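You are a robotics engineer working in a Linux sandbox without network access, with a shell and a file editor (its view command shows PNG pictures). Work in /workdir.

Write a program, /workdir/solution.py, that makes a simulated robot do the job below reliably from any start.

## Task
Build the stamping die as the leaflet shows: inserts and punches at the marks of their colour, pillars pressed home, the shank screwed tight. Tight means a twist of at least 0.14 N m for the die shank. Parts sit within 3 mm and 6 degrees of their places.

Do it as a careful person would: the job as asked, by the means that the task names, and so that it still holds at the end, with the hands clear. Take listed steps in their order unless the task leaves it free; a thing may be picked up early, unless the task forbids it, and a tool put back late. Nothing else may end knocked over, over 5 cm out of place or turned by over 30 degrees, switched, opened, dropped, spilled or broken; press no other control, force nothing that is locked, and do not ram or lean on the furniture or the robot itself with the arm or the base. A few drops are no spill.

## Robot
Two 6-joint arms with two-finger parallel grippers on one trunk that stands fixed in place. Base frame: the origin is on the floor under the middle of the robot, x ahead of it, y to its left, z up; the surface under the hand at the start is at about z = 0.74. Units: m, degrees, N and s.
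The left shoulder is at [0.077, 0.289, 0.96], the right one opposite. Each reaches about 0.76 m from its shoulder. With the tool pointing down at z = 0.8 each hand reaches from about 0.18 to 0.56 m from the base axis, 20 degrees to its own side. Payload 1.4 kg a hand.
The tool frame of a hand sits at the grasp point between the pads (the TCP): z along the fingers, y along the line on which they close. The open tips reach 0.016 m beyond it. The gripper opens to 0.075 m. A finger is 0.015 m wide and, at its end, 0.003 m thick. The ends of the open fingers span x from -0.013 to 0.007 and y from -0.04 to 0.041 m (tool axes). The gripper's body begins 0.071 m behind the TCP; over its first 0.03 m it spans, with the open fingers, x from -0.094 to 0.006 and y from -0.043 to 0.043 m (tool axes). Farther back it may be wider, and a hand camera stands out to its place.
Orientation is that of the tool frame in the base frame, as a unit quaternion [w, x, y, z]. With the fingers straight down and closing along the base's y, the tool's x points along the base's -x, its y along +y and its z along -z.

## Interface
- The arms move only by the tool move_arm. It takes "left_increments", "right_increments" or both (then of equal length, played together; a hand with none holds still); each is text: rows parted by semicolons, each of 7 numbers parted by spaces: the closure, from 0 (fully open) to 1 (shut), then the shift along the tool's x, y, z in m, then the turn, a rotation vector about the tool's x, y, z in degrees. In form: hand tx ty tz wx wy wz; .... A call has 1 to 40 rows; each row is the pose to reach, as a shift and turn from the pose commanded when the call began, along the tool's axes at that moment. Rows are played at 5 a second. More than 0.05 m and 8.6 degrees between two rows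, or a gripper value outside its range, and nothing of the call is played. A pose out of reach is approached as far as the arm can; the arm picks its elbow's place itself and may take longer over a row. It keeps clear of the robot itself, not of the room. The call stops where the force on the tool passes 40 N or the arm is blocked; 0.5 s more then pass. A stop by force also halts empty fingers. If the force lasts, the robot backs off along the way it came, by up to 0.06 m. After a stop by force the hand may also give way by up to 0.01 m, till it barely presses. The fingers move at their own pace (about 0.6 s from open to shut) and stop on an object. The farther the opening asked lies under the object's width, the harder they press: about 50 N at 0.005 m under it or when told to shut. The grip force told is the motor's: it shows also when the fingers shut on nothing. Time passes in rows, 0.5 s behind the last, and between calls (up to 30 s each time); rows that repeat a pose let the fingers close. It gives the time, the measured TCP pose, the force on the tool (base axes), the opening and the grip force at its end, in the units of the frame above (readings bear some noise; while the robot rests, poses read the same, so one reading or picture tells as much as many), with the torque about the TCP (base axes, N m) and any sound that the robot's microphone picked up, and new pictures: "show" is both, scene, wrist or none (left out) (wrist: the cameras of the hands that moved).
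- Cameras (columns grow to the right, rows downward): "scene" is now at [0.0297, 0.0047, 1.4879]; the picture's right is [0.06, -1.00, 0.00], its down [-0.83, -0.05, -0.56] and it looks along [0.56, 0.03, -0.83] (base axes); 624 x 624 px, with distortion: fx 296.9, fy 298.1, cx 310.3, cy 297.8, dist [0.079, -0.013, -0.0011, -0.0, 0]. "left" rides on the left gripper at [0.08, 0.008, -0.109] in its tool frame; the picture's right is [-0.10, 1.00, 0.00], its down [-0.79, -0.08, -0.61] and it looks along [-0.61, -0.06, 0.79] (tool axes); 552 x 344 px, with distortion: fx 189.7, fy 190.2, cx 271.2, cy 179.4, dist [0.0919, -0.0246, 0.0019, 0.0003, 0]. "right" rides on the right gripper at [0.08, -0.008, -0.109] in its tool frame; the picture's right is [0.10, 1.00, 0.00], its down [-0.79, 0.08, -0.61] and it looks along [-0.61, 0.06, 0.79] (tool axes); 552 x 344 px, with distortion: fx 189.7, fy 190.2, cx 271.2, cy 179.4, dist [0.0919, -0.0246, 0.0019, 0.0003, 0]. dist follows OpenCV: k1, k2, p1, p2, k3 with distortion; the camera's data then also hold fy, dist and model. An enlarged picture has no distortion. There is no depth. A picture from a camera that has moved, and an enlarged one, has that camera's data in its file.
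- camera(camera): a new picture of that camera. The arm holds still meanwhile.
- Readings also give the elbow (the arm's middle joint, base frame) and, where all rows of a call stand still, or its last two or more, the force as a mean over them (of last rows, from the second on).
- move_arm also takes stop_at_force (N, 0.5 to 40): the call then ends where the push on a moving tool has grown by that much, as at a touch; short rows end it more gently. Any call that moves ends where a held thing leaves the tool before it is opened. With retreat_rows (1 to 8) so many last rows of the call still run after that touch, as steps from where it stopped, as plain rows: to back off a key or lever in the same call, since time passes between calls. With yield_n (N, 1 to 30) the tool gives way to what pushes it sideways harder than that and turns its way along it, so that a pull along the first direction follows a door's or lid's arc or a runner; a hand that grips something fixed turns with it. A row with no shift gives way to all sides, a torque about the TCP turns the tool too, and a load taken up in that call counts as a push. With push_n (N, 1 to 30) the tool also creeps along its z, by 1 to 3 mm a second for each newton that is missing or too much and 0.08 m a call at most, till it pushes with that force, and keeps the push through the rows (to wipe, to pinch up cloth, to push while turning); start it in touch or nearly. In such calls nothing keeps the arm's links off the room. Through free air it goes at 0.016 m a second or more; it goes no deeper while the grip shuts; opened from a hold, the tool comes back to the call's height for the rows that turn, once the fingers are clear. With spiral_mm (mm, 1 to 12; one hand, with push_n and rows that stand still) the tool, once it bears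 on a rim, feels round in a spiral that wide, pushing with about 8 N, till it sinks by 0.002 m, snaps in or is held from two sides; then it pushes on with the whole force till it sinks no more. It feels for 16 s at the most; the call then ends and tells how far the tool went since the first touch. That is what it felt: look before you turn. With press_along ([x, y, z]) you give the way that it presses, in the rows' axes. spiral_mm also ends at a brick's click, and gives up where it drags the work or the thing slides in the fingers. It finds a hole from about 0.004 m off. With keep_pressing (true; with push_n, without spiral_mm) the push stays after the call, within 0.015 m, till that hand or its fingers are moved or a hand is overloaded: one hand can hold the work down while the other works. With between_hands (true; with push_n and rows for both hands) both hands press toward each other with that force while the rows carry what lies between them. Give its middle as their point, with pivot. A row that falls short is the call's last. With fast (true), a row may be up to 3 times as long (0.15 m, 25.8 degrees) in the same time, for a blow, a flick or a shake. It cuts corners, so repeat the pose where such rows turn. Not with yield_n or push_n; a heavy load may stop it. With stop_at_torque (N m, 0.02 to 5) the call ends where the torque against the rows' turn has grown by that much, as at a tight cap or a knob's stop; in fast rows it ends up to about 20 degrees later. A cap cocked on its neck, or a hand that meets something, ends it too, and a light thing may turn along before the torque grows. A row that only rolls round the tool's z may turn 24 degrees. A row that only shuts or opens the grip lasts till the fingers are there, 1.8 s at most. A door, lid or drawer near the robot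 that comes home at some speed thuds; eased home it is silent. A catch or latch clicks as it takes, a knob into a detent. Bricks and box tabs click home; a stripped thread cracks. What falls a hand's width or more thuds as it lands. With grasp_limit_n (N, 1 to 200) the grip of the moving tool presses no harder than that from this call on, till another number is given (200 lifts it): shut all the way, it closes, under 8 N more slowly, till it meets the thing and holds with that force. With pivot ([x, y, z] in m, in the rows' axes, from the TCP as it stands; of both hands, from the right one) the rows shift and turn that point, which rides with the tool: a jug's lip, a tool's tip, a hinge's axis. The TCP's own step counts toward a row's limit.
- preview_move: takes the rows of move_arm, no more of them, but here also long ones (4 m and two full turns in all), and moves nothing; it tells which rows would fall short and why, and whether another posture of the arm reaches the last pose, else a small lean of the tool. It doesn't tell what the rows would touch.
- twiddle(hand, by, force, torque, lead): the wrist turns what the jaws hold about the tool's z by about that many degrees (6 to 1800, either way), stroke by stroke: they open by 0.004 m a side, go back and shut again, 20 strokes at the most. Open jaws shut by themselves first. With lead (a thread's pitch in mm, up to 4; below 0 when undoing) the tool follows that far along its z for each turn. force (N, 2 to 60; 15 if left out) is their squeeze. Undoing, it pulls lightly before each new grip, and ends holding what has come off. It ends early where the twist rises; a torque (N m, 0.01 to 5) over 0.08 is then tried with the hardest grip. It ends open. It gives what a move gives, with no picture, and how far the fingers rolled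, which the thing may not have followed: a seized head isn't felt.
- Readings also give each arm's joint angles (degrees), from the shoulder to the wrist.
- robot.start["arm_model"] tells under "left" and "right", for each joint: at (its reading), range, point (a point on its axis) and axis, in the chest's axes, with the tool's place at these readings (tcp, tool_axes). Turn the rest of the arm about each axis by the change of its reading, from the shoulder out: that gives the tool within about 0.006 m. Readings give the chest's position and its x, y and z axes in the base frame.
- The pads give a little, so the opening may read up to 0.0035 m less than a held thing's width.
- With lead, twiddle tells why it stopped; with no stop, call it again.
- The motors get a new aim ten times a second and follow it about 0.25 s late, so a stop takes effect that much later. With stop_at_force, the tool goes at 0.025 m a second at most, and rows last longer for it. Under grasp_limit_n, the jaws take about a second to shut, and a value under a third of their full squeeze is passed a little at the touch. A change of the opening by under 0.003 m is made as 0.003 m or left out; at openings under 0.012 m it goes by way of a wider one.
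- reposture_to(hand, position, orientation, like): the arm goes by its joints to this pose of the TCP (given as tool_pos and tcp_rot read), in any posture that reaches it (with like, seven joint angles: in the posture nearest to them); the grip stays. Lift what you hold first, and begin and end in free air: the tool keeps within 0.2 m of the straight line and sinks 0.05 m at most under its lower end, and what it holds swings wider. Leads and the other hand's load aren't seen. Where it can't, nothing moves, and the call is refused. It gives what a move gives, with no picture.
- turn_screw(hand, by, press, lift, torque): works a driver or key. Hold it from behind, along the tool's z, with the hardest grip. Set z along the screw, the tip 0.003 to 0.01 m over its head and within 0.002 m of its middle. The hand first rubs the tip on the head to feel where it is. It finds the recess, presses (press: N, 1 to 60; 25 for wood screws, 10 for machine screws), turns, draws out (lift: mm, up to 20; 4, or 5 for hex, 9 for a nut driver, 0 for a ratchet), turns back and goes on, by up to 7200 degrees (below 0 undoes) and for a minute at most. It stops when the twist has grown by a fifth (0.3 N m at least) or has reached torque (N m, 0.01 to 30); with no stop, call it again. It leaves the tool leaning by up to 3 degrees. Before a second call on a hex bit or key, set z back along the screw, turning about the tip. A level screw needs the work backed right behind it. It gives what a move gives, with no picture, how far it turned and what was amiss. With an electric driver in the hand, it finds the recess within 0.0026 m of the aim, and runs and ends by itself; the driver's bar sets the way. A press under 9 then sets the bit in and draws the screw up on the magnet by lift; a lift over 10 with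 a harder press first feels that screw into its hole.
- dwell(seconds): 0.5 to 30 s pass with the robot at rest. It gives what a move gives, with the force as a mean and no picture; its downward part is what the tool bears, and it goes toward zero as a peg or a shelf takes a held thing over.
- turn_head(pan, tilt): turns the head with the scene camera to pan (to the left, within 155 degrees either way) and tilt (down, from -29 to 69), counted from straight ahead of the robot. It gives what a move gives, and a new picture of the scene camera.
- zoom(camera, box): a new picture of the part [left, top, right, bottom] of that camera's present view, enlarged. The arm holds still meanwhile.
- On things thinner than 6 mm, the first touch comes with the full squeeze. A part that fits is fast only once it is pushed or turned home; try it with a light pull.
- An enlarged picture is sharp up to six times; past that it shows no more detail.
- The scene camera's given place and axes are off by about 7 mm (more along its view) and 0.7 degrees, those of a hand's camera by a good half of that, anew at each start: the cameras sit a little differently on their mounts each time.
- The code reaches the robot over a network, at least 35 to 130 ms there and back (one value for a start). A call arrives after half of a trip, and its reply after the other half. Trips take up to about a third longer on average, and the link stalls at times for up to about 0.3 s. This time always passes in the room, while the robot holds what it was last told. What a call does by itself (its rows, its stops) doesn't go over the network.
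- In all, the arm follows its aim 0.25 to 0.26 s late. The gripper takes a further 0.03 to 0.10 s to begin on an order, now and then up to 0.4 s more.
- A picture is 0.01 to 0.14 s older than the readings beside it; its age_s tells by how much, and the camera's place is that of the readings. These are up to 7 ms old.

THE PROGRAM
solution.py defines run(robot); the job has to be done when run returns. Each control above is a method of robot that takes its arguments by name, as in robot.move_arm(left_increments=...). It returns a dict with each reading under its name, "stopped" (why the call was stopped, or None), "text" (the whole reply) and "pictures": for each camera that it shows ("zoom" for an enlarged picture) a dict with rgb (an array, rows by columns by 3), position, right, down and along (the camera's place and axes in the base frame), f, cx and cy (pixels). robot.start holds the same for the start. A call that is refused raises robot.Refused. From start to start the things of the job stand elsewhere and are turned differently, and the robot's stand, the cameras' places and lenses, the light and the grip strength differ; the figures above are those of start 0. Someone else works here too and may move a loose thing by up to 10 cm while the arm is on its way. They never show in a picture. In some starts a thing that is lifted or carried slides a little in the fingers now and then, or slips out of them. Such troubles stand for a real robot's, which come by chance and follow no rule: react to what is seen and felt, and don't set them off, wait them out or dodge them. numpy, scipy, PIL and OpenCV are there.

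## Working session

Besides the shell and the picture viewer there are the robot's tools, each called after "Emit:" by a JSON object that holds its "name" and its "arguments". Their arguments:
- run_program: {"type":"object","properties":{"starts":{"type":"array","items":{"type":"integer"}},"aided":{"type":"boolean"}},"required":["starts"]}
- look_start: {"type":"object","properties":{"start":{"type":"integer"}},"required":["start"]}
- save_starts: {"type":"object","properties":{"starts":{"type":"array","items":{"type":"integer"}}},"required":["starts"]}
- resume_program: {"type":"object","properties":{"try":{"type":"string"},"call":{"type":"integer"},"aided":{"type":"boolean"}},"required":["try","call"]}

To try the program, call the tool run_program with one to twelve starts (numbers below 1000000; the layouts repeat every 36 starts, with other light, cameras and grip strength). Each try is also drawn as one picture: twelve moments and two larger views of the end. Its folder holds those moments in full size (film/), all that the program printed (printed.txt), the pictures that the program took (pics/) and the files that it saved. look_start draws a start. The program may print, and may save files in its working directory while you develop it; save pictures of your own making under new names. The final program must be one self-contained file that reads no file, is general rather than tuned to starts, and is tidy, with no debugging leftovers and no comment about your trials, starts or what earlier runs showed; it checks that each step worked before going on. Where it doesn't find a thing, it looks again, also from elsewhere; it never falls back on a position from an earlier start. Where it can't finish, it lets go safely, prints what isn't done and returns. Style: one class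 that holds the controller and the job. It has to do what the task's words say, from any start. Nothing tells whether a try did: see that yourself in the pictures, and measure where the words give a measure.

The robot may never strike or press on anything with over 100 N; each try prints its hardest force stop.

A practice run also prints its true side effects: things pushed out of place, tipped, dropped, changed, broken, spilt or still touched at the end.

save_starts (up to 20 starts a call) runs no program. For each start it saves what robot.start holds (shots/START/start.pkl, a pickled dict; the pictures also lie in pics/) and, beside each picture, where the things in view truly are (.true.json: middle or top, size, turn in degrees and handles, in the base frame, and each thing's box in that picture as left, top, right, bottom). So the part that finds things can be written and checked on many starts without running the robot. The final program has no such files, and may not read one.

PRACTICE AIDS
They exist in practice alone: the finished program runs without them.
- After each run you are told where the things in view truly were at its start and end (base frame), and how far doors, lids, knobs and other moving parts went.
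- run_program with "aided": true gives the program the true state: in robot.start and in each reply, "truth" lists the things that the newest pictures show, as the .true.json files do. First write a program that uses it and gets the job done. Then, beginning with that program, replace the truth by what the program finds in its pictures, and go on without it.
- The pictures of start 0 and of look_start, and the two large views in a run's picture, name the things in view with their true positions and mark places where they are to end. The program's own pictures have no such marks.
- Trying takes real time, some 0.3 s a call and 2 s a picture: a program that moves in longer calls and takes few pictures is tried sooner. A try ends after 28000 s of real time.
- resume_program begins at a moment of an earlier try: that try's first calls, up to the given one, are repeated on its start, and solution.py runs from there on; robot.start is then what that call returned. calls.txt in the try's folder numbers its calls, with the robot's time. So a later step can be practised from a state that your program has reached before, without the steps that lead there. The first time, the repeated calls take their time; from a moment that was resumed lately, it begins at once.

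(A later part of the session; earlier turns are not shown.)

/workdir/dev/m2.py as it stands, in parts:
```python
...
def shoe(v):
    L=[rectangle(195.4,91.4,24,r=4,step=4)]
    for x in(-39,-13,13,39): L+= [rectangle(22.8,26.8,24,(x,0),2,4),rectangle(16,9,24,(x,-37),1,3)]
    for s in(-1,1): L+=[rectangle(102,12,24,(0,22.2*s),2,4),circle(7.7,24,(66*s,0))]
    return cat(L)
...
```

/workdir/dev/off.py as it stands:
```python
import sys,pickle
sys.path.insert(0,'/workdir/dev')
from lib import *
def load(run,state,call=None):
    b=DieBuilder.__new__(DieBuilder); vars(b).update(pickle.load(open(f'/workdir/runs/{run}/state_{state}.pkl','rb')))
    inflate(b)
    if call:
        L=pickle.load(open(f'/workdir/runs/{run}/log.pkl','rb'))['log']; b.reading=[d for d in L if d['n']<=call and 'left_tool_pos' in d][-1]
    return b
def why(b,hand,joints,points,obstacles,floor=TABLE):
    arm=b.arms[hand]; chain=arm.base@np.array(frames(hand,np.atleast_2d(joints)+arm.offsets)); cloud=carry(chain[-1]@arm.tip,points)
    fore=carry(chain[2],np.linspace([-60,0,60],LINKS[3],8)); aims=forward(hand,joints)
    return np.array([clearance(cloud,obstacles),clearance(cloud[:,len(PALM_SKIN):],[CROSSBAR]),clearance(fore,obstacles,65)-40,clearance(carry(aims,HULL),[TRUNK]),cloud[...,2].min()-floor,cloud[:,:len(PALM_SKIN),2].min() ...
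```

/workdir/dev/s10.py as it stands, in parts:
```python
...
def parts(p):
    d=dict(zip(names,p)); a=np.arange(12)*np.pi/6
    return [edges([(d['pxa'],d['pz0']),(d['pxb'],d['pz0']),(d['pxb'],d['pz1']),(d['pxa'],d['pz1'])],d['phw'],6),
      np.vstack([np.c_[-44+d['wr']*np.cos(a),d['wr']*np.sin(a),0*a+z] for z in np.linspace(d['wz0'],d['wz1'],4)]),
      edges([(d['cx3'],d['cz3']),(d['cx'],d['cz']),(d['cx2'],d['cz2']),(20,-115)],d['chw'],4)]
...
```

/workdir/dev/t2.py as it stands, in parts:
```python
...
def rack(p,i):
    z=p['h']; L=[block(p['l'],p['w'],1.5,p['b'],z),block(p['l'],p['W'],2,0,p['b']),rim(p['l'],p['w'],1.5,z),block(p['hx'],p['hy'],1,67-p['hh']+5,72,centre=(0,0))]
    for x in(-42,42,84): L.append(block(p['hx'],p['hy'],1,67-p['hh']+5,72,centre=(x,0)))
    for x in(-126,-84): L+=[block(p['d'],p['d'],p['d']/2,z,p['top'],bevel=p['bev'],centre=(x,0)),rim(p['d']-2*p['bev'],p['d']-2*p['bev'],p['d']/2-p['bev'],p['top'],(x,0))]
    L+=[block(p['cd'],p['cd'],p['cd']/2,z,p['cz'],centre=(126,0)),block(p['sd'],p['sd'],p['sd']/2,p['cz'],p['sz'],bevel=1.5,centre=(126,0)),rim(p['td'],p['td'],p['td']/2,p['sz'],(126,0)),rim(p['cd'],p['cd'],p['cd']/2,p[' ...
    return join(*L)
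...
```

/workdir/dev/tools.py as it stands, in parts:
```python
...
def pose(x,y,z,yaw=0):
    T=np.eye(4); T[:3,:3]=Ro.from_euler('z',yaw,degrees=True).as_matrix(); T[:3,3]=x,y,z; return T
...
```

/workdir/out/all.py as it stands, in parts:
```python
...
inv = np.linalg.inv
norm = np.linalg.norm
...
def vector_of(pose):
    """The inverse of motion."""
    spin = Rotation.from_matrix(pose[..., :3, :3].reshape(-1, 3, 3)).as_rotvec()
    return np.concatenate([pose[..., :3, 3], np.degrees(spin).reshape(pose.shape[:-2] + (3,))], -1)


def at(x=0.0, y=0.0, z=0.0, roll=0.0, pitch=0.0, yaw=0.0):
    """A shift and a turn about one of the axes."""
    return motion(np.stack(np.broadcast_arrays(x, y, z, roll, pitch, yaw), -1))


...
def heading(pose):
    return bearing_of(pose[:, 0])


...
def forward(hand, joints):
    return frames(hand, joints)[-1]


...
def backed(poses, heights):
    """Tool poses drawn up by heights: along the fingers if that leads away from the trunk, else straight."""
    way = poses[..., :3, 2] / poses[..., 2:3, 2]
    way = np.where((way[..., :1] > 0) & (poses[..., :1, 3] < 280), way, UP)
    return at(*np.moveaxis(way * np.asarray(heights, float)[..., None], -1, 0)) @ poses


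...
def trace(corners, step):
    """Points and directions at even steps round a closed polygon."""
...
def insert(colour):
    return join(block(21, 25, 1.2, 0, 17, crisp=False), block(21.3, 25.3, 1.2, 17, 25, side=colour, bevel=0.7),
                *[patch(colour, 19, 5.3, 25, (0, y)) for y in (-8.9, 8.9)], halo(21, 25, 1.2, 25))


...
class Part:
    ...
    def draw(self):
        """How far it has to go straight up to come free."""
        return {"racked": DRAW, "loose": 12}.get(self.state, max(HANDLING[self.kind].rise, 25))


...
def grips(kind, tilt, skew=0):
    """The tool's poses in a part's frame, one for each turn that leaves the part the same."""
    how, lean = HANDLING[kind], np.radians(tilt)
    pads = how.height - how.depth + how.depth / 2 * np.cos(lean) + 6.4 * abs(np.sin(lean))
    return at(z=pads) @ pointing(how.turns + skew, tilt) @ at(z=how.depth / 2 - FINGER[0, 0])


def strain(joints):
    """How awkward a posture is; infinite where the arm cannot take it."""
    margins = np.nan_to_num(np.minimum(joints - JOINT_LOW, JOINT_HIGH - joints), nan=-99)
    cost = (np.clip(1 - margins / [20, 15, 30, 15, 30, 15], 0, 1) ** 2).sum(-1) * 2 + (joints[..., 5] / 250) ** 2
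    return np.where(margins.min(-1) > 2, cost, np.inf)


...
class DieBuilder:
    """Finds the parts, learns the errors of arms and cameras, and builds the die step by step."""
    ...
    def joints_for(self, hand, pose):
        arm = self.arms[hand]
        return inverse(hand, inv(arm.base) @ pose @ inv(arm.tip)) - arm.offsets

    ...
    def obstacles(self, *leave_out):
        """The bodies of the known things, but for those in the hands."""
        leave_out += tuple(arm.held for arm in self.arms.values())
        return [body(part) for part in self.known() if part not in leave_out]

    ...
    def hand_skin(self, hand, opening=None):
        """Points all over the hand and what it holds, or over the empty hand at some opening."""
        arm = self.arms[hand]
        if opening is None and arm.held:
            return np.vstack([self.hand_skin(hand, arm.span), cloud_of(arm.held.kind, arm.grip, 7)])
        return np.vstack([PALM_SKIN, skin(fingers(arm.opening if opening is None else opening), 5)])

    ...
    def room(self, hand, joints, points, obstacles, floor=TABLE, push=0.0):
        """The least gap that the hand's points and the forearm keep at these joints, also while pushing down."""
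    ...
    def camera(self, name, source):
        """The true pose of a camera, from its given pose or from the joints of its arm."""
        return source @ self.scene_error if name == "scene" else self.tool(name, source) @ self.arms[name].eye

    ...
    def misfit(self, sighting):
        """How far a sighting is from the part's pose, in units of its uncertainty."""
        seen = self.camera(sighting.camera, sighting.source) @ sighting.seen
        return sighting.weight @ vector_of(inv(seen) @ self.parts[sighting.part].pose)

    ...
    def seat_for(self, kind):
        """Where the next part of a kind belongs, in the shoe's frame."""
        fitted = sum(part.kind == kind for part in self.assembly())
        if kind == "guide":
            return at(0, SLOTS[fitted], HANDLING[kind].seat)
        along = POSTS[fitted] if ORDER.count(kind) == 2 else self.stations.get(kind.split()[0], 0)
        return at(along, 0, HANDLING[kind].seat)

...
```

Emit:
{"name": "run_program", "arguments": {"starts": [19,55,58,60,59,91,96,57]}}

```text
start 19: the program ran to its end; ended at 2460 s after 982 calls; force stops 0; side effects: none; picture: runs/057_start19/film.png
truly, at the start (base frame, m): die shoe middle [0.58, 0.199, 0.752], turned 95.0 degrees; strip guide middle [0.674, 0.542, 0.754], turned 24.0 degrees; die spring middle [0.397, 0.091, 0.756], turned 162.0 degrees; bronze bush middle [0.333, 0.189, 0.751], turned -2.0 degrees; strip guide middle [0.479, 0.452, 0.754], turned 34.0 degrees; die spring middle [0.352, 0.282, 0.756], turned 163.0 degrees; bronze bush middle [0.324, -0.023, 0.751], turned 15.0 degrees; pilot insert middle [0.384, -0.06, 0.752], turned 126.0 degrees; pilot punch middle [0.54, -0.182, 0.778], turned -90.0 degrees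; slot insert middle [0.455, -0.05, 0.752], turned 51.0 degrees; slot punch middle [0.54, -0.099, 0.779], turned -90.0 degrees; form insert middle [0.436, -0.11, 0.752], turned 14.0 degrees; form punch middle [0.54, -0.224, 0.778], turned -90.0 degrees; parting insert middle [0.307, -0.141, 0.752], turned -63.0 degrees; parting punch middle [0.54, -0.14, 0.778], turned -90.0 degrees; stripper plate middle [0.275, 0.45, 0.745], turned -87.0 degrees
truly, at the end (base frame, m): die shoe middle [0.319, 0.021, 0.752], turned 95.0 degrees; strip guide middle [0.297, 0.018, 0.762], turned -85.0 degrees; die spring middle [0.423, 0.484, 0.756], turned -127.0 degrees; bronze bush middle [0.384, 0.546, 0.751], turned 46.0 degrees; strip guide middle [0.341, 0.023, 0.762], turned 95.0 degrees; die spring middle [0.352, 0.282, 0.756], turned 163.0 degrees; bronze bush middle [0.438, -0.194, 0.751], turned -10.0 degrees; pilot insert middle [0.322, -0.019, 0.76], turned 95.0 degrees; pilot punch middle [0.54, -0.182, 0.778], turned -90.0 degrees; slot insert middle [0.321, 0.007, 0.76], turned 95.0 degrees; slot punch middle [0.54, -0.099, 0.779], turned -90.0 degrees; form insert middle [0.318, 0.034, 0.76], turned 95.0 degrees; form punch middle [0.54, -0.224, 0.778], turned -90.0 degrees; parting insert middle [0.315, 0.06, 0.76], turned -85.0 degrees; parting punch middle [0.54, -0.14, 0.778], turned -90.0 degrees; stripper plate middle [0.275, 0.45, 0.745], turned -87.0 degrees
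Not done: pillar, stripper, spring, spring, bush, bush, holder, red punch, yellow punch, blue punch, grey punch, top plate, shank, tightening the shank
[982 t2460 f4492] real 1810 cpu 847

start 55: the program ran to its end; ended at 1028 s after 565 calls; force stops 0; side effects: none; picture: runs/057_start55/film.png
truly, at the start (base frame, m): die shoe middle [0.58, 0.199, 0.752], turned 95.0 degrees; strip guide middle [0.674, 0.542, 0.754], turned 24.0 degrees; die spring middle [0.397, 0.091, 0.756], turned 162.0 degrees; bronze bush middle [0.333, 0.189, 0.751], turned -2.0 degrees; strip guide middle [0.479, 0.452, 0.754], turned 34.0 degrees; die spring middle [0.352, 0.282, 0.756], turned 163.0 degrees; bronze bush middle [0.324, -0.023, 0.751], turned 15.0 degrees; pilot insert middle [0.384, -0.06, 0.752], turned 126.0 degrees; pilot punch middle [0.54, -0.182, 0.778], turned -90.0 degrees; slot insert middle [0.455, -0.05, 0.752], turned 51.0 degrees; slot punch middle [0.54, -0.099, 0.779], turned -90.0 degrees; form insert middle [0.436, -0.11, 0.752], turned 14.0 degrees; form punch middle [0.54, -0.224, 0.778], turned -90.0 degrees; parting insert middle [0.307, -0.141, 0.752], turned -63.0 degrees; parting punch middle [0.54, -0.14, 0.778], turned -90.0 degrees; stripper plate middle [0.275, 0.45, 0.745], turned -87.0 degrees
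truly, at the end (base frame, m): die shoe middle [0.296, 0.053, 0.752], turned 95.0 degrees; strip guide middle [0.274, 0.05, 0.762], turned -85.0 degrees; die spring middle [0.289, 0.118, 0.802], turned 152.0 degrees; bronze bush middle [0.29, 0.118, 0.829], turned -31.0 degrees; strip guide middle [0.318, 0.054, 0.762], turned -85.0 degrees; die spring middle [0.301, -0.013, 0.802], turned 106.0 degrees; bronze bush middle [0.302, -0.014, 0.829], turned 44.0 degrees; pilot insert middle [0.299, 0.014, 0.76], turned 95.0 degrees; pilot punch middle [0.54, -0.182, 0.778], turned -90.0 degrees; slot insert middle [0.297, 0.039, 0.76], turned 94.0 degrees; slot punch middle [0.54, -0.099, 0.779], turned -90.0 degrees; form insert middle [0.295, 0.066, 0.76], turned 95.0 degrees; form punch middle [0.54, -0.224, 0.778], turned -90.0 degrees; parting insert middle [0.293, 0.091, 0.76], turned -85.0 degrees; parting punch middle [0.54, -0.14, 0.778], turned -90.0 degrees; stripper plate middle [0.296, 0.053, 0.781], turned 95.0 degrees
Not done: red punch, yellow punch, blue punch, grey punch, top plate, shank, tightening the shank
[565 t1017 f427] real 629 cpu 82

start 58: the program ran to its end; ended at 1201 s after 719 calls; force stops 0; side effects: none; picture: runs/057_start58/film.png
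truly, at the start (base frame, m): die shoe middle [0.515, 0.057, 0.752], turned -92.0 degrees; strip guide middle [0.239, 0.407, 0.754], turned 53.0 degrees; die spring middle [0.352, -0.035, 0.756], turned -39.0 degrees; bronze bush middle [0.553, -0.087, 0.751], turned -175.0 degrees; strip guide middle [0.605, 0.384, 0.754], turned 60.0 degrees; die spring middle [0.414, -0.433, 0.756], turned 86.0 degrees; bronze bush middle [0.361, -0.201, 0.751], turned -8.0 degrees; pilot insert middle [0.24, -0.139, 0.752], turned -128.0 degrees; pilot punch middle [0.49, -0.282, 0.778], turned -90.0 degrees; slot insert middle [0.238, 0.035, 0.752], turned 64.0 degrees; slot punch middle [0.49, -0.199, 0.779], turned -90.0 degrees; form insert middle [0.355, -0.325, 0.752], turned 28.0 degrees; form punch middle [0.49, -0.324, 0.778], turned -90.0 degrees; parting insert middle [0.226, -0.028, 0.752], turned -169.0 degrees; parting punch middle [0.49, -0.24, 0.778], turned -90.0 degrees; stripper plate middle [0.249, 0.167, 0.745], turned -83.0 degrees
truly, at the end (base frame, m): die shoe middle [0.37, 0.0, 0.752], turned -92.0 degrees; strip guide middle [0.348, 0.001, 0.762], turned -92.0 degrees; die spring middle [0.372, 0.067, 0.802], turned -43.0 degrees; strip guide middle [0.392, 0.0, 0.762], turned -92.0 degrees; die spring middle [0.368, -0.065, 0.802], turned -177.0 degrees; bronze bush middle [0.372, 0.066, 0.829], turned 13.0 degrees; pilot insert middle [0.371, 0.039, 0.76], turned -92.0 degrees; pilot punch middle [0.371, 0.039, 0.81], turned -91.0 degrees; slot insert middle [0.37, 0.013, 0.76], turned 86.0 degrees; slot punch middle [0.37, 0.013, 0.81], turned -91.0 degrees; form insert middle [0.369, -0.013, 0.76], turned 89.0 degrees; form punch middle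 [0.369, -0.013, 0.81], turned 88.0 degrees; parting insert middle [0.369, -0.038, 0.76], turned -92.0 degrees; parting punch middle [0.369, -0.039, 0.81], turned -92.0 degrees; stripper plate middle [0.369, 0.0, 0.781], turned -92.0 degrees; punch plate middle [0.369, 0.0, 0.827], turned 88.0 degrees
The die is built.
[719 t1201 f440] real 950 cpu 69

start 60: the program ran to its end; ended at 1374 s after 775 calls; force stops 0; side effects: none; picture: runs/057_start60/film.png
truly, at the start (base frame, m): die shoe middle [0.353, 0.21, 0.752], turned 90.0 degrees; strip guide middle [0.578, 0.261, 0.754], turned -138.0 degrees; die spring middle [0.308, 0.041, 0.756], turned 17.0 degrees; bronze bush middle [0.559, -0.042, 0.751], turned -103.0 degrees; strip guide middle [0.576, 0.37, 0.754], turned 83.0 degrees; die spring middle [0.55, 0.179, 0.756], turned -142.0 degrees; bronze bush middle [0.239, 0.254, 0.751], turned -24.0 degrees; pilot insert middle [0.334, -0.056, 0.752], turned 18.0 degrees; pilot punch middle [0.49, -0.132, 0.778], turned -90.0 degrees; slot insert middle [0.552, 0.109, 0.752], turned 103.0 degrees; slot punch middle [0.49, -0.049, 0.779], turned -90.0 degrees; form insert middle [0.338, -0.105, 0.752], turned -4.0 degrees; form punch middle [0.49, -0.174, 0.778], turned -90.0 degrees; parting insert middle [0.318, -0.004, 0.752], turned -104.0 degrees; parting punch middle [0.49, -0.09, 0.778], turned -90.0 degrees; stripper plate middle [0.238, 0.484, 0.745], turned 84.0 degrees
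truly, at the end (base frame, m): die shoe middle [0.32, 0.037, 0.752], turned 90.0 degrees; strip guide middle [0.342, 0.038, 0.762], turned 90.0 degrees; die spring middle [0.32, -0.029, 0.802], turned 34.0 degrees; strip guide middle [0.298, 0.037, 0.762], turned 90.0 degrees; die spring middle [0.319, 0.103, 0.802], turned -169.0 degrees; bronze bush middle [0.32, -0.029, 0.829], turned -91.0 degrees; pilot insert middle [0.32, -0.002, 0.76], turned 90.0 degrees; pilot punch middle [0.319, -0.003, 0.81], turned -90.0 degrees; slot insert middle [0.32, 0.024, 0.76], turned 90.0 degrees; slot punch middle [0.319, 0.023, 0.81], turned -90.0 degrees; form insert middle [0.32, 0.051, 0.76], turned 90.0 degrees; form punch middle [0.32, 0.049, 0.81], turned -91.0 degrees; parting insert middle [0.32, 0.076, 0.76], turned 90.0 degrees; parting punch middle [0.32, 0.076, 0.81], turned -90.0 degrees; stripper plate middle [0.32, 0.037, 0.781], turned -90.0 degrees; punch plate middle [0.319, 0.037, 0.827], turned 90.0 degrees
The die is built.
[775 t1374 f486] real 1032 cpu 82

start 59: the program ran to its end; ended at 1697 s after 888 calls; force stops 0; side effects: none; picture: runs/057_start59/film.png
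truly, at the start (base frame, m): die shoe middle [0.41, 0.185, 0.752], turned -80.0 degrees; strip guide middle [0.567, 0.28, 0.754], turned -153.0 degrees; die spring middle [0.379, -0.201, 0.756], turned 80.0 degrees; bronze bush middle [0.361, -0.269, 0.751], turned 74.0 degrees; strip guide middle [0.729, 0.414, 0.754], turned -47.0 degrees; die spring middle [0.324, -0.052, 0.756], turned -144.0 degrees; bronze bush middle [0.716, -0.187, 0.751], turned 131.0 degrees; pilot insert middle [0.407, -0.148, 0.752], turned -62.0 degrees; pilot punch middle [0.54, -0.232, 0.778], turned -90.0 degrees; slot insert middle [0.481, -0.05, 0.752], turned -94.0 degrees; slot punch middle [0.54, -0.149, 0.779], turned -90.0 degrees; form insert middle [0.468, -0.239, 0.752], turned -162.0 degrees; form punch middle [0.54, -0.274, 0.778], turned -90.0 degrees; parting insert middle [0.425, -0.023, 0.752], turned -49.0 degrees; parting punch middle [0.54, -0.19, 0.778], turned -90.0 degrees; stripper plate middle [0.303, 0.314, 0.745], turned -88.0 degrees
truly, at the end (base frame, m): die shoe middle [0.313, 0.04, 0.752], turned -80.0 degrees; strip guide middle [0.291, 0.036, 0.762], turned 100.0 degrees; die spring middle [0.324, -0.025, 0.802], turned 115.0 degrees; bronze bush middle [0.301, 0.104, 0.829], turned 129.0 degrees; die spring middle [0.302, 0.105, 0.802], turned -64.0 degrees; bronze bush middle [0.324, -0.026, 0.829], turned 125.0 degrees; pilot insert middle [0.306, 0.078, 0.76], turned 100.0 degrees; pilot punch middle [0.306, 0.078, 0.81], turned -79.0 degrees; slot insert middle [0.311, 0.052, 0.76], turned -82.0 degrees; slot punch middle [0.31, 0.052, 0.81], turned -80.0 degrees; form insert middle [0.315, 0.027, 0.76], turned -79.0 degrees; form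 punch middle [0.315, 0.026, 0.81], turned -80.0 degrees; parting insert middle [0.32, 0.001, 0.76], turned -80.0 degrees; parting punch middle [0.319, 0.0, 0.81], turned -80.0 degrees; stripper plate middle [0.313, 0.039, 0.781], turned 100.0 degrees; punch plate middle [0.312, 0.039, 0.827], turned 100.0 degrees
The die is built.
[888 t1697 f645] real 1250 cpu 179

start 91: the program ran to its end; ended at 813 s after 451 calls; force stops 0; side effects: none; picture: runs/057_start91/film.png
truly, at the start (base frame, m): die shoe middle [0.58, 0.199, 0.752], turned 95.0 degrees; strip guide middle [0.674, 0.542, 0.754], turned 24.0 degrees; die spring middle [0.397, 0.091, 0.756], turned 162.0 degrees; bronze bush middle [0.333, 0.189, 0.751], turned -2.0 degrees; strip guide middle [0.479, 0.452, 0.754], turned 34.0 degrees; die spring middle [0.352, 0.282, 0.756], turned 163.0 degrees; bronze bush middle [0.324, -0.023, 0.751], turned 15.0 degrees; pilot insert middle [0.384, -0.06, 0.752], turned 126.0 degrees; pilot punch middle [0.54, -0.182, 0.778], turned -90.0 degrees; slot insert middle [0.455, -0.05, 0.752], turned 51.0 degrees; slot punch middle [0.54, -0.099, 0.779], turned -90.0 degrees; form insert middle [0.436, -0.11, 0.752], turned 14.0 degrees; form punch middle [0.54, -0.224, 0.778], turned -90.0 degrees; parting insert middle [0.307, -0.141, 0.752], turned -63.0 degrees; parting punch middle [0.54, -0.14, 0.778], turned -90.0 degrees; stripper plate middle [0.275, 0.45, 0.745], turned -87.0 degrees
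truly, at the end (base frame, m): die shoe middle [0.31, 0.017, 0.752], turned 95.0 degrees; strip guide middle [0.288, 0.015, 0.762], turned -85.0 degrees; die spring middle [0.422, 0.48, 0.756], turned -147.0 degrees; bronze bush middle [0.384, 0.539, 0.751], turned 63.0 degrees; strip guide middle [0.332, 0.019, 0.762], turned -85.0 degrees; die spring middle [0.352, 0.282, 0.756], turned 163.0 degrees; bronze bush middle [0.43, -0.197, 0.751], turned -12.0 degrees; pilot insert middle [0.313, -0.022, 0.76], turned 95.0 degrees; pilot punch middle [0.54, -0.182, 0.778], turned -90.0 degrees; slot insert middle [0.312, 0.004, 0.76], turned 95.0 degrees; slot punch middle [0.54, -0.099, 0.779], turned -90.0 degrees; form insert middle [0.309, 0.03, 0.76], turned 95.0 degrees; form punch middle [0.54, -0.224, 0.778], turned -90.0 degrees; parting insert middle [0.306, 0.056, 0.76], turned 95.0 degrees; parting punch middle [0.54, -0.14, 0.778], turned -90.0 degrees; stripper plate middle [0.275, 0.45, 0.745], turned -87.0 degrees
Not done: pillar, stripper, spring, spring, bush, bush, holder, red punch, yellow punch, blue punch, grey punch, top plate, shank, tightening the shank
[451 t801 f478] real 518 cpu 85

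start 96: the program ran to its end; ended at 1404 s after 799 calls; force stops 0; side effects: none; picture: runs/057_start96/film.png
truly, at the start (base frame, m): die shoe middle [0.353, 0.21, 0.752], turned 90.0 degrees; strip guide middle [0.577, 0.261, 0.754], turned -138.0 degrees; die spring middle [0.308, 0.042, 0.756], turned 17.0 degrees; bronze bush middle [0.559, -0.041, 0.751], turned -103.0 degrees; strip guide middle [0.575, 0.37, 0.754], turned 83.0 degrees; die spring middle [0.55, 0.179, 0.756], turned -142.0 degrees; bronze bush middle [0.239, 0.254, 0.751], turned -24.0 degrees; pilot insert middle [0.334, -0.055, 0.752], turned 18.0 degrees; pilot punch middle [0.49, -0.132, 0.778], turned -90.0 degrees; slot insert middle [0.552, 0.109, 0.752], turned 103.0 degrees; slot punch middle [0.49, -0.049, 0.779], turned -90.0 degrees; form insert middle [0.338, -0.105, 0.752], turned -4.0 degrees; form punch middle [0.49, -0.174, 0.778], turned -90.0 degrees; parting insert middle [0.318, -0.004, 0.752], turned -104.0 degrees; parting punch middle [0.49, -0.09, 0.778], turned -90.0 degrees; stripper plate middle [0.238, 0.484, 0.745], turned 84.0 degrees
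truly, at the end (base frame, m): die shoe middle [0.312, 0.042, 0.752], turned 90.0 degrees; strip guide middle [0.334, 0.042, 0.762], turned 90.0 degrees; die spring middle [0.312, -0.023, 0.802], turned 5.0 degrees; strip guide middle [0.29, 0.043, 0.762], turned 90.0 degrees; die spring middle [0.313, 0.108, 0.802], turned -173.0 degrees; bronze bush middle [0.312, -0.023, 0.829], turned -131.0 degrees; pilot insert middle [0.312, 0.004, 0.76], turned 90.0 degrees; pilot punch middle [0.312, 0.002, 0.81], turned -90.0 degrees; slot insert middle [0.313, 0.029, 0.76], turned 88.0 degrees; slot punch middle [0.312, 0.029, 0.81], turned -90.0 degrees; form insert middle [0.313, 0.055, 0.76], turned 90.0 degrees; form punch middle [0.312, 0.055, 0.81], turned -91.0 degrees; parting insert middle [0.312, 0.082, 0.76], turned -90.0 degrees; parting punch middle [0.312, 0.082, 0.81], turned -90.0 degrees; stripper plate middle [0.312, 0.042, 0.781], turned -90.0 degrees; punch plate middle [0.312, 0.042, 0.827], turned 90.0 degrees
The die is built.
[799 t1404 f450] real 1093 cpu 77

start 57: the program ran to its end; ended at 1254 s after 708 calls; force stops 0; side effects: none; picture: runs/057_start57/film.png
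truly, at the start (base frame, m): die shoe middle [0.332, 0.074, 0.752], turned -61.0 degrees; strip guide middle [0.514, 0.241, 0.754], turned 78.0 degrees; die spring middle [0.333, -0.281, 0.756], turned 161.0 degrees; bronze bush middle [0.501, -0.053, 0.751], turned -161.0 degrees; strip guide middle [0.652, 0.479, 0.754], turned -66.0 degrees; die spring middle [0.514, 0.009, 0.756], turned 28.0 degrees; bronze bush middle [0.575, -0.106, 0.751], turned -11.0 degrees; pilot insert middle [0.398, -0.258, 0.752], turned -107.0 degrees; pilot punch middle [0.49, -0.282, 0.778], turned -90.0 degrees; slot insert middle [0.297, -0.164, 0.752], turned -88.0 degrees; slot punch middle [0.49, -0.199, 0.779], turned -90.0 degrees; form insert middle [0.398, -0.202, 0.752], turned 72.0 degrees; form punch middle [0.49, -0.324, 0.778], turned -90.0 degrees; parting insert middle [0.389, -0.127, 0.752], turned 67.0 degrees; parting punch middle [0.49, -0.24, 0.778], turned -90.0 degrees; stripper plate middle [0.267, 0.378, 0.745], turned -100.0 degrees
truly, at the end (base frame, m): die shoe middle [0.297, 0.04, 0.752], turned -62.0 degrees; strip guide middle [0.278, 0.03, 0.762], turned -62.0 degrees; die spring middle [0.328, -0.017, 0.802], turned -146.0 degrees; strip guide middle [0.316, 0.051, 0.762], turned -62.0 degrees; die spring middle [0.266, 0.098, 0.802], turned 15.0 degrees; pilot insert middle [0.278, 0.074, 0.76], turned -62.0 degrees; pilot punch middle [0.278, 0.074, 0.81], turned -62.0 degrees; slot insert middle [0.29, 0.052, 0.76], turned -62.0 degrees; slot punch middle [0.291, 0.051, 0.81], turned -62.0 degrees; form insert middle [0.303, 0.029, 0.76], turned 118.0 degrees; form punch middle [0.303, 0.028, 0.81], turned 119.0 degrees; parting insert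 middle [0.315, 0.006, 0.76], turned 118.0 degrees; parting punch middle [0.315, 0.005, 0.81], turned -62.0 degrees; stripper plate middle [0.297, 0.04, 0.781], turned 118.0 degrees; punch plate middle [0.296, 0.04, 0.827], turned 118.0 degrees; top plate middle [0.297, 0.04, 0.851], turned -62.0 degrees
The die is built.
[708 t1253 f425] real 1005 cpu 67
```

```bash
cd /workdir; for r in 91 55 19; do echo == $r; grep -E "!!|STEP|shove |hunt " runs/057_start$r/trace.txt | sed -E 's/^\[([0-9]+) [^]]*\]/\1/' | cut -c1-100 | awk '{k=$0; sub(/^[0-9]+ /,"",k); if(k!=p) print; p=k}' | tail -n +5 | head -22 | grep -v "fail 0"; done; dev/sm 057_start59 150 14
```

```text
== 91
215 !! grasp the fingers missed the grey insert
269 == STEP fit_part 3 True fail 1
355 !! glide a straight move leaves the arm's reach
371 !! find_closely the pillar is not where it was
414 == STEP fit_part 6 True fail 2
414 !! take there is no way to take the pillar
451 == STEP fit_part 7 False fail 11
== 55
335 !! find_closely the pillar is not where it was
364 == STEP fit_part 7 True fail 1
532 !! take there is no way to take the red punch
565 == STEP fit_part 14 False fail 11
== 19
274 !! play stopped in row 5 (right hand): the held thing left the tool; the commanded pose is now t
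337 == STEP fit_part 2 True fail 1
345 !! play stopped in row 5 (left hand): the held thing left the tool; the commanded pose is now th
381 == STEP fit_part 3 True fail 1
394 !! play stopped in row 4 (left hand): the held thing left the tool; the commanded pose is now th
418 !! find_closely the guide is not where it was
469 !! shove the guide cannot be reached
489 hunt guide on its side propped [470. 398. 746.] 224 true []
524 hunt guide on its side propped [456. 405. 739.] 327 true []
524 shove guide on its side [456. 405.]
524 !! pick_up the guide cannot be reached
547 hunt guide propped [435. 426. 750.] 225 true []
552 !! grasp the fingers missed the guide
575 hunt guide on its side propped [449. 409. 743.] 210 true []
597 !! play stopped in row 10 (left hand): the held thing left the tool; the commanded pose is now t
654 == STEP fit_part 4 True fail 11
702 !! glide a straight move leaves the arm's reach
703 !! play stopped in row 7 (left hand): the held thing left the tool; the commanded pose is now th
719 hunt pillar loose None 72 true []
== 057_start59 The die is built. [888 t1697 f645] real 1250 cpu 179 
[208] plan_pickup guide twist_for [ 0. 0. 15.]
[211] !! find_closely the guide is not where it was
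[217] plan_pickup guide twist_for [ 0. 0. 30.]
[240] TEXT move_arm stopped in row 5 (left hand): the held thing left the tool; the commanded pose is now the measured one
[358] TEXT move_arm heard: thud | stopped in row 20 (left hand): the held thing left the tool; the commanded pose is now the measured one
[359] TEXT reposture_to stopped (left hand): the held thing left the tool; the commanded pose is now the measured one
[367] review ['stripper'] [] [-0.1 -1.1 2.9 -0.2 0.1 0. ] s0.72 15
[367] leads stripper [[218.0, 21.0]]
[376] PROP loose stripper [219. 27. 747.] tilt 0 1.95
[376] PROP loose stripper [219. 27. 747.] tilt 0 1.95
[376] hunt stripper loose [219. 27. 740.] 57 true []
[376] plan_pickup stripper twist_for None
[376] !! shove the stripper cannot be reached
[383] review ['stripper'] [] [-0.1 -1.1 3. -0.2 0.1 0. ] s0.72 15
```

```bash
cd /workdir; cat > /tmp/t4.py <<'E'
import sys; sys.path.insert(0,'/workdir/dev')
from off import *
for run,st,name in (('057_start91',414,'pillar'),('057_start55',532,'red punch')):
    b=load(run,st); b.failures=0
    print(run,b.shoe.pose[:2,3],heading(b.shoe.pose),'rack',b.rack.pose[:2,3],heading(b.rack.pose),b.arms['right'].offsets)
    print([(p.name,p.pose[:2,3].round()) for p in b.parts if p.state=='racked'])
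    p=next(p for p in b.parts if p.name==name and p.state=='racked'); how=HANDLING[name]; seat=b.shoe.pose@b.seat_for(name); print('seat',seat[:3,3])
    for hand in('right','left'):
      for tilt in range(0,41,5):
        G=grips(name,tilt); takes=(p.pose@G)[:,None]; takes=np.concatenate([at(z=p.draw())@takes,backed(takes,np.linspace(0,APPROACH,3))],1)
        T=at(z=np.linspace(0,how.rise,3))@(seat@at(yaw=how.turns))[:,None]@G[0]
        s1=strain(b.joints_for(hand,takes)).max(1); s2=strain(b.joints_for(hand,T)).max(1)
        r1=[b.room(hand,b.joints_for(hand,takes[i]),b.hand_skin(hand,how.width+10),b.obstacles(p),TABLE-12) for i in np.flatnonzero(s1<99)]
        r2=[b.room(hand,b.joints_for(hand,T[i]),b.hand_skin(hand,how.width),b.obstacles(p),TABLE-12,28 if name=='pillar' else 6) for i in np.flatnonzero(s2<99)]
        if r1: print(hand,tilt,'take',len(r1),s1.min().round(1),np.round(max(r1),1),'leave',len(r2),s2.min().round(1),np.round(max(r2,default=-99),1))
E
python3 /tmp/t4.py
```

```text
057_start91 [313.69  29.43] 97.592549491139 rack [ 552.39 -116.21] -87.45379537358984 [ 2.07  2.77 -3.16 -2.73 -0.14  0.93]
[('pillar', array([549., -32.])), ('red punch', array([ 554., -158.])), ('yellow punch', array([551., -74.])), ('blue punch', array([ 556., -200.])), ('grey punch', array([ 552., -116.])), ('shank', array([ 558., -242.]))]
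seat [304.97  94.85 748.  ]
right 30 take 6 0.0 25.0 leave 12 0.0 25.0
right 35 take 7 0.0 25.0 leave 12 0.0 25.0
right 40 take 8 0.0 25.0 leave 12 0.0 25.0
left 30 take 1 1.7 18.4 leave 13 0.0 25.0
left 35 take 5 0.0 20.1 leave 13 0.0 25.0
left 40 take 6 0.0 19.8 leave 13 0.0 25.0Traceback (most recent call last):
  File "/tmp/t4.py", line 4, in <module>
    b=load(run,st); b.failures=0
  File "/workdir/dev/off.py", line 5, in load
    b=DieBuilder.__new__(DieBuilder); vars(b).update(pickle.load(open(f'/workdir/runs/{run}/state_{state}.pkl','rb')))
                                                                 ~~~~^^^^^^^^^^^^^^^^^^^^^^^^^^^^^^^^^^^^^^^^^^^^^^^
FileNotFoundError: [Errno 2] No such file or directory: '/workdir/runs/057_start55/state_532.pkl'
```

```bash
cd /workdir; cat > dev/cal.py <<'E'
"""cal.py RUNGLOB: calibration after the survey"""
import sys,re; sys.path.insert(0,'/workdir/dev')
from off import *
for d in sorted(sum((glob.glob(f'/workdir/runs/{a}*') for a in sys.argv[1:]),[])):
    run=d.split('/')[-1]; l=next((l for l in open(d+'/trace.txt') if 'STEP survey True' in l),None)
    if not l: continue
    b=load(run,int(l[1:].split()[0])); m=[norm(b.misfit(s)) for s in b.sightings]
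    print(run[4:],'shoe',b.shoe.pose[:2,3].round(),round(heading(b.shoe.pose),1),'rack',b.rack.pose[:2,3].round(),round(heading(b.rack.pose),1),'scene',vector_of(b.scene_error).round(1),*[a.offsets.round(1) for a in b.arms.values()],len(m),'mis',np.round(np.sqrt(np.mean(np.square(m))),1))
E
python3 dev/cal.py 056 057 | sed 's/  */ /g'
```

```text
start18 shoe [465. 162.] -36.6 rack [ 484. -138.] -89.9 scene [ 0.1 5.1 -14.2 -0.2 -0.3 0.1] [-0.2 1. 1.1 0.8 -0.5 -1. ] [ 0.1 0.4 1.5 0.5 -1. -1.2] 15 mis 1.6
start20 shoe [413. 224.] -91.2 rack [ 488. -144.] -90.4 scene [1. 0.6 8.3 0.3 0.2 0.4] [ 0.2 0.2 1.1 -0.9 1.6 -0.6] [0.6 0.6 0.1 1. 2.5 1.9] 15 mis 173.0
start21 shoe [337. 75.] -61.2 rack [ 498. -241.] -90.1 scene [-7.5 -2.2 15.4 0.5 0.3 0.3] [-0.4 0.2 0.5 -1.9 -1.7 -1.2] [ 0.4 1.5 -0.2 -1.6 -0.2 0.3] 15 mis 3.8
start22 shoe [516. 59.] -91.7 rack [ 491. -239.] -90.1 scene [-5.5 3. -6.7 0.1 0.1 0.1] [-0.1 0.9 0.7 -0.9 -0.4 0.2] [-0.4 1.2 0.8 -0.9 -2.3 1.8] 15 mis 1.5
start23 shoe [392. 189.] -80.3 rack [ 524. -188.] -90.3 scene [-12.6 9.1 -8.1 -0.3 -0. 0.1] [-0.3 0.8 1.5 3.3 -2.2 0.3] [ 0.6 1.9 -0. 4.1 -0. -0. ] 15 mis 1.7
start24 shoe [342. 215.] 90.5 rack [480. -84.] -89.7 scene [ 2.1 9.9 -21.7 -0.2 -1.2 -0.6] [0.4 0.4 1.7 2.3 0.3 4. ] [ 1.3 1. -0. 0.9 1.1 0.5] 14 mis 136.4
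start25 shoe [327. 119.] 73.5 rack [ 490. -198.] -90.9 scene [-2.4 2. -2.4 0.3 0.4 0.6] [-0.1 0.6 0.1 -2. 2.3 -0.8] [-1.2 1.5 -0.4 1.3 -1.9 2.1] 15 mis 33.7
start19 shoe [573. 219.] 97.6 rack [ 545. -123.] -88.2 scene [ 2.1 -1. -5.7 0.1 -0.9 -1.9] [ 2. 2.1 -0.8 5.2 0.3 0.8] [ 2.3 1.3 -0.7 -2.9 -0.3 1.6] 13 mis 67.6
start55 shoe [576. 223.] 98.1 rack [ 551. -118.] -87.7 scene [-2.1 -2.5 -7.1 0.2 -1.9 -2.3] [ 2.7 2.1 -0.8 5.3 0.6 0.9] [ 2.3 2.4 -2.4 -3.3 -0.4 1.3] 15 mis 115.9
start57 shoe [336. 74.] -61.5 rack [ 495. -241.] -90.2 scene [-1.8 -5.1 3.2 0.8 -0.2 -0.2] [-0.8 0.3 0.4 -1.5 -1.7 -1.1] [ 0. 1.3 0.7 -2.1 -0.5 0.3] 13 mis 1.4
start58 shoe [516. 55.] -92.2 rack [ 489. -241.] -90.3 scene [-4.2 0.9 -8.3 -0.1 -0.5 -0.6] [-0.5 0.5 1.1 -0.8 -0.4 0.2] [-0.6 1.3 0.6 -0.5 -2.1 2. ] 15 mis 3.4
start59 shoe [393. 187.] -80.6 rack [ 522. -190.] -90.4 scene [-6.2 14.6 -8.4 -0.1 0.2 -0.8] [-0.5 1.1 1. 3.2 -2.2 0.3] [ 0.3 1.6 0.5 3.8 -0.3 0. ] 14 mis 125.2
start60 shoe [341. 218.] 91.5 rack [484. -79.] -89.0 scene [ 0.3 2.9 -17.2 -0. -0.9 -0.4] [1.4 0.9 1. 3. 0.3 4.3] [ 1.7 1.6 -0.9 0.6 1.1 0.2] 15 mis 127.0
start91 shoe [576. 225.] 98.2 rack [ 552. -116.] -87.5 scene [-1.5 -5.1 -4.3 0.5 -1.6 -2.3] [ 2.8 2.7 -0.9 5.1 0.6 1.1] [ 2.1 2.8 -3.2 -2.7 -0.1 0.9] 14 mis 3.7
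start96 shoe [344. 215.] 91.1 rack [486. -85.] -89.6 scene [-4.4 10. -6.2 -0.3 -0.6 -1.4] [0.6 0.7 1. 2.5 0. 3.5] [ 1.1 1.4 -0.1 0.1 1. 0.1] 14 mis 129.7
```

Emit:
{"name": "save_starts", "arguments": {"starts": [18,19,20,21,22,23,24,25]}}

```text
shots/18: start.pkl, pics/000_scene.true.json, pics/000_right.true.json, pics/000_left.true.json
shots/19: start.pkl, pics/000_scene.true.json, pics/000_right.true.json, pics/000_left.true.json
shots/20: start.pkl, pics/000_scene.true.json, pics/000_right.true.json, pics/000_left.true.json
shots/21: start.pkl, pics/000_scene.true.json, pics/000_right.true.json, pics/000_left.true.json
shots/22: start.pkl, pics/000_scene.true.json, pics/000_right.true.json, pics/000_left.true.json
shots/23: start.pkl, pics/000_scene.true.json, pics/000_right.true.json, pics/000_left.true.json
shots/24: start.pkl, pics/000_scene.true.json, pics/000_right.true.json, pics/000_left.true.json
shots/25: start.pkl, pics/000_scene.true.json, pics/000_right.true.json, pics/000_left.true.json
```

```bash
cd /workdir; ls shots | tr '\n' ' '; ls -d runs/05[0-7]* | wc -l
```

```text
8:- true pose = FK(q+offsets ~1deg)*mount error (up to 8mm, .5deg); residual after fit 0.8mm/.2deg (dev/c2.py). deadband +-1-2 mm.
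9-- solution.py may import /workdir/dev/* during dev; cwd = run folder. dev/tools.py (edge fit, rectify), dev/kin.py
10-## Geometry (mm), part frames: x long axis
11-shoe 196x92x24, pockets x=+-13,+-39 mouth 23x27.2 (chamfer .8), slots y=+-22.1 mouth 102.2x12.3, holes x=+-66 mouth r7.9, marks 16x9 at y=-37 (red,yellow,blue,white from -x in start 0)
--
0 1 10 11 110 111 112 113 114 115 116 117 118 119 12 120 121 122 123 124 125 13 14 144 145 146 147 148 149 15 150 151 152 153 154 155 156 157 158 159 16 160 161 17 18 180 181 182 183 184 185 19 2 20 21 22 23 24 25 3 4 5 6 7 8 9 50
```

```bash
cd /workdir; python3 -c "
import json;d=json.load(open('shots/19/pics/000_scene.true.json'));print(type(d));T=d['things'] if isinstance(d,dict) else d;print(T[0]);print([t['name'] for t in T])"; cat > dev/cds.py <<'E'
"""calibration data set with truth -> out/cds.pkl"""
import sys,re; sys.path.insert(0,'/workdir/dev')
from off import *
KEY={'shoe':'die shoe','holder':'punch plate','guide':'strip guide','spring':'die spring','bush':'bronze bush','stripper':'stripper plate','top plate':'top plate','red insert':'pilot insert','yellow insert':'slot insert','blue insert':'form insert','grey insert':'parting insert'}
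def truth(layout):
    T=[]
    for f in glob.glob(f'/workdir/shots/{layout}/pics/*.true.json'):
        d=json.load(open(f)); T+=d['things'] if isinstance(d,dict) else d
    return T
D=[]
for d in sorted(glob.glob('/workdir/runs/0[45]*')):
    run=d.split('/')[-1]
    try:
        l=next(l for l in open(d+'/trace.txt') if 'STEP survey True' in l); st=pickle.load(open(f'{d}/state_{int(l[1:].split()[0])}.pkl','rb'))
    except Exception as e: continue
    b=DieBuilder.__new__(DieBuilder); vars(b).update(st); start=int(run.split('start')[1]); T=truth(start%36); S=[]
    for s in b.sightings:
        name=b.parts[s.part].name; est=b.camera(s.camera,s.source)@s.seen
        C=[t for t in T if t['name']==KEY[name]]
        t=min(C,key=lambda t:norm(np.array(t['centre'][:2])*1000-est[:2,3]),default=None); P=None
        if t and norm(np.array(t['centre'][:2])*1000-est[:2,3])<38:
            P=at(*np.array(t['centre'][:2])*1000,740,yaw=t['yaw'])
            P=at(*P[:3,3],yaw=heading(est)) if name in('spring','bush') else max(P@at(yaw=[0,180]),key=lambda q:q[:3,0]@est[:3,0])
        S.append(dict(vars(s),name=name,true=P,est=est))
    D.append(dict(run=run,start=start,S=S,eye={h:a.eye for h,a in b.arms.items()},mount={h:a.mount for h,a in b.arms.items()}))
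pickle.dump(D,open('/workdir/out/cds.pkl','wb')); print(len(D),sorted({d['start']%36 for d in D}))
E
python3 dev/cds.py; cat > /tmp/t5.py <<'E'
import sys; sys.path.insert(0,'/workdir/dev')
from lib import *
D=pickle.load(open('/workdir/out/cds.pkl','rb'))
for d in D:
  if d['run'] in('057_start91','057_start59'):
    for s in d['S']:
        if s['camera']=='scene' or s['true'] is None: continue
        h=s['camera']; N=forward(h,s['source']); Tt=s['true']@inv(s['seen'])@inv(d['eye'][h]); Z=at(yaw=s['source'][0])[:3,:3]
        r=np.degrees(Rotation.from_matrix(Tt[:3,:3]@N[:3,:3].T).as_rotvec())
        print(d['start'],h[0],s['name'][:6],s['source'].round(),'dp',(Z.T@(Tt-N)[:3,3]).round(1),'dr',(Z.T@r).round(1))
E
python3 /tmp/t5.py | sed 's/  */ /g'
```

```text
<class 'dict'>
{'name': 'die shoe', 'centre': [0.58, 0.199, 0.752], 'size': [0.196, 0.092, 0.024], 'yaw': 95.0, 'tilt': 0, 'foot_top_z': [0.74, 0.764], 'box': [271, 290, 322, 315]}
['die shoe', 'strip guide', 'die spring', 'bronze bush', 'strip guide', 'die spring', 'bronze bush', 'pilot insert', 'pilot punch', 'slot insert', 'slot punch', 'form insert', 'form punch', 'parting insert', 'parting punch', 'stripper plate']
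67 [0, 1, 2, 3, 4, 5, 6, 7, 8, 9, 10, 11, 13, 14, 15, 16, 17, 18, 19, 20, 21, 22, 23, 24, 25]
59 l shoe [-18. 34. 82. 65. 0. -0.] dp [-0.8 7.2 2.1] dr [ 1.9 4. -0.2]
59 l shoe [-20. 25. 106. 41. 11. 58.] dp [-1.7 8.9 -2.5] dr [2.2 4.4 0.1]
59 l shoe [ -6. 40. 86. 57. 9. -47.] dp [-0.8 1.1 -0.2] dr [ 1.8 4. -0.6]
59 r shoe [63. 64. 41. 49. 24. 49.] dp [-13.9 -16.7 -15.2] dr [-0.9 5.4 0.9]
59 r shoe [ 50. 66. 36. 54. -23. -46.] dp [-12.6 -13.9 -13.5] dr [-1.2 4.7 0.9]
59 r blue i [ 8. 21. 113. 22. -0. -0.] dp [-1.4 -1.8 -7.9] dr [0.2 4.8 0.8]
59 r bush [ 6. 22. 111. 43. 0. -0.] dp [-1.8 -0.5 0.7] dr [0.3 4.1 0.3]
91 l shoe [-12. 55. 45. 71. 0. 0.] dp [-5.5 6.8 -2.4] dr [-0.1 4.7 -1.1]
91 l shoe [-7. 57. 51. 59. 18. 61.] dp [-3.8 1.5 -4.7] dr [-0.2 4.5 -1.2]
91 l shoe [ -5. 69. 28. 74. -0. -85.] dp [-14.7 3. -7.2] dr [-0.6 5.4 -1.5]
91 l stripp [ 36. 15. 120. 40. -1. -1.] dp [ -4.9 -13.2 -3.2] dr [-0.8 5. -1.2]
91 r shoe [44. 56. 58. 27. -0. 0.] dp [-2. 13.6 4.5] dr [ 0.1 -4.5 -1.5]
91 r shoe [ 38. 70. 29. 46. -13. -17.] dp [-10.1 13.8 2.6] dr [-0. -4.3 -1.6]
91 r blue i [ 26. 30. 101. 34. -1. -1.] dp [ 0.6 10.7 3.8] dr [-0.1 -4.6 -1.8]
91 r grey i [ 31. 27. 105. 52. -0. -2.] dp [ 4.2 10.2 -6.2] dr [-0.8 -3.9 -2.8]
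```

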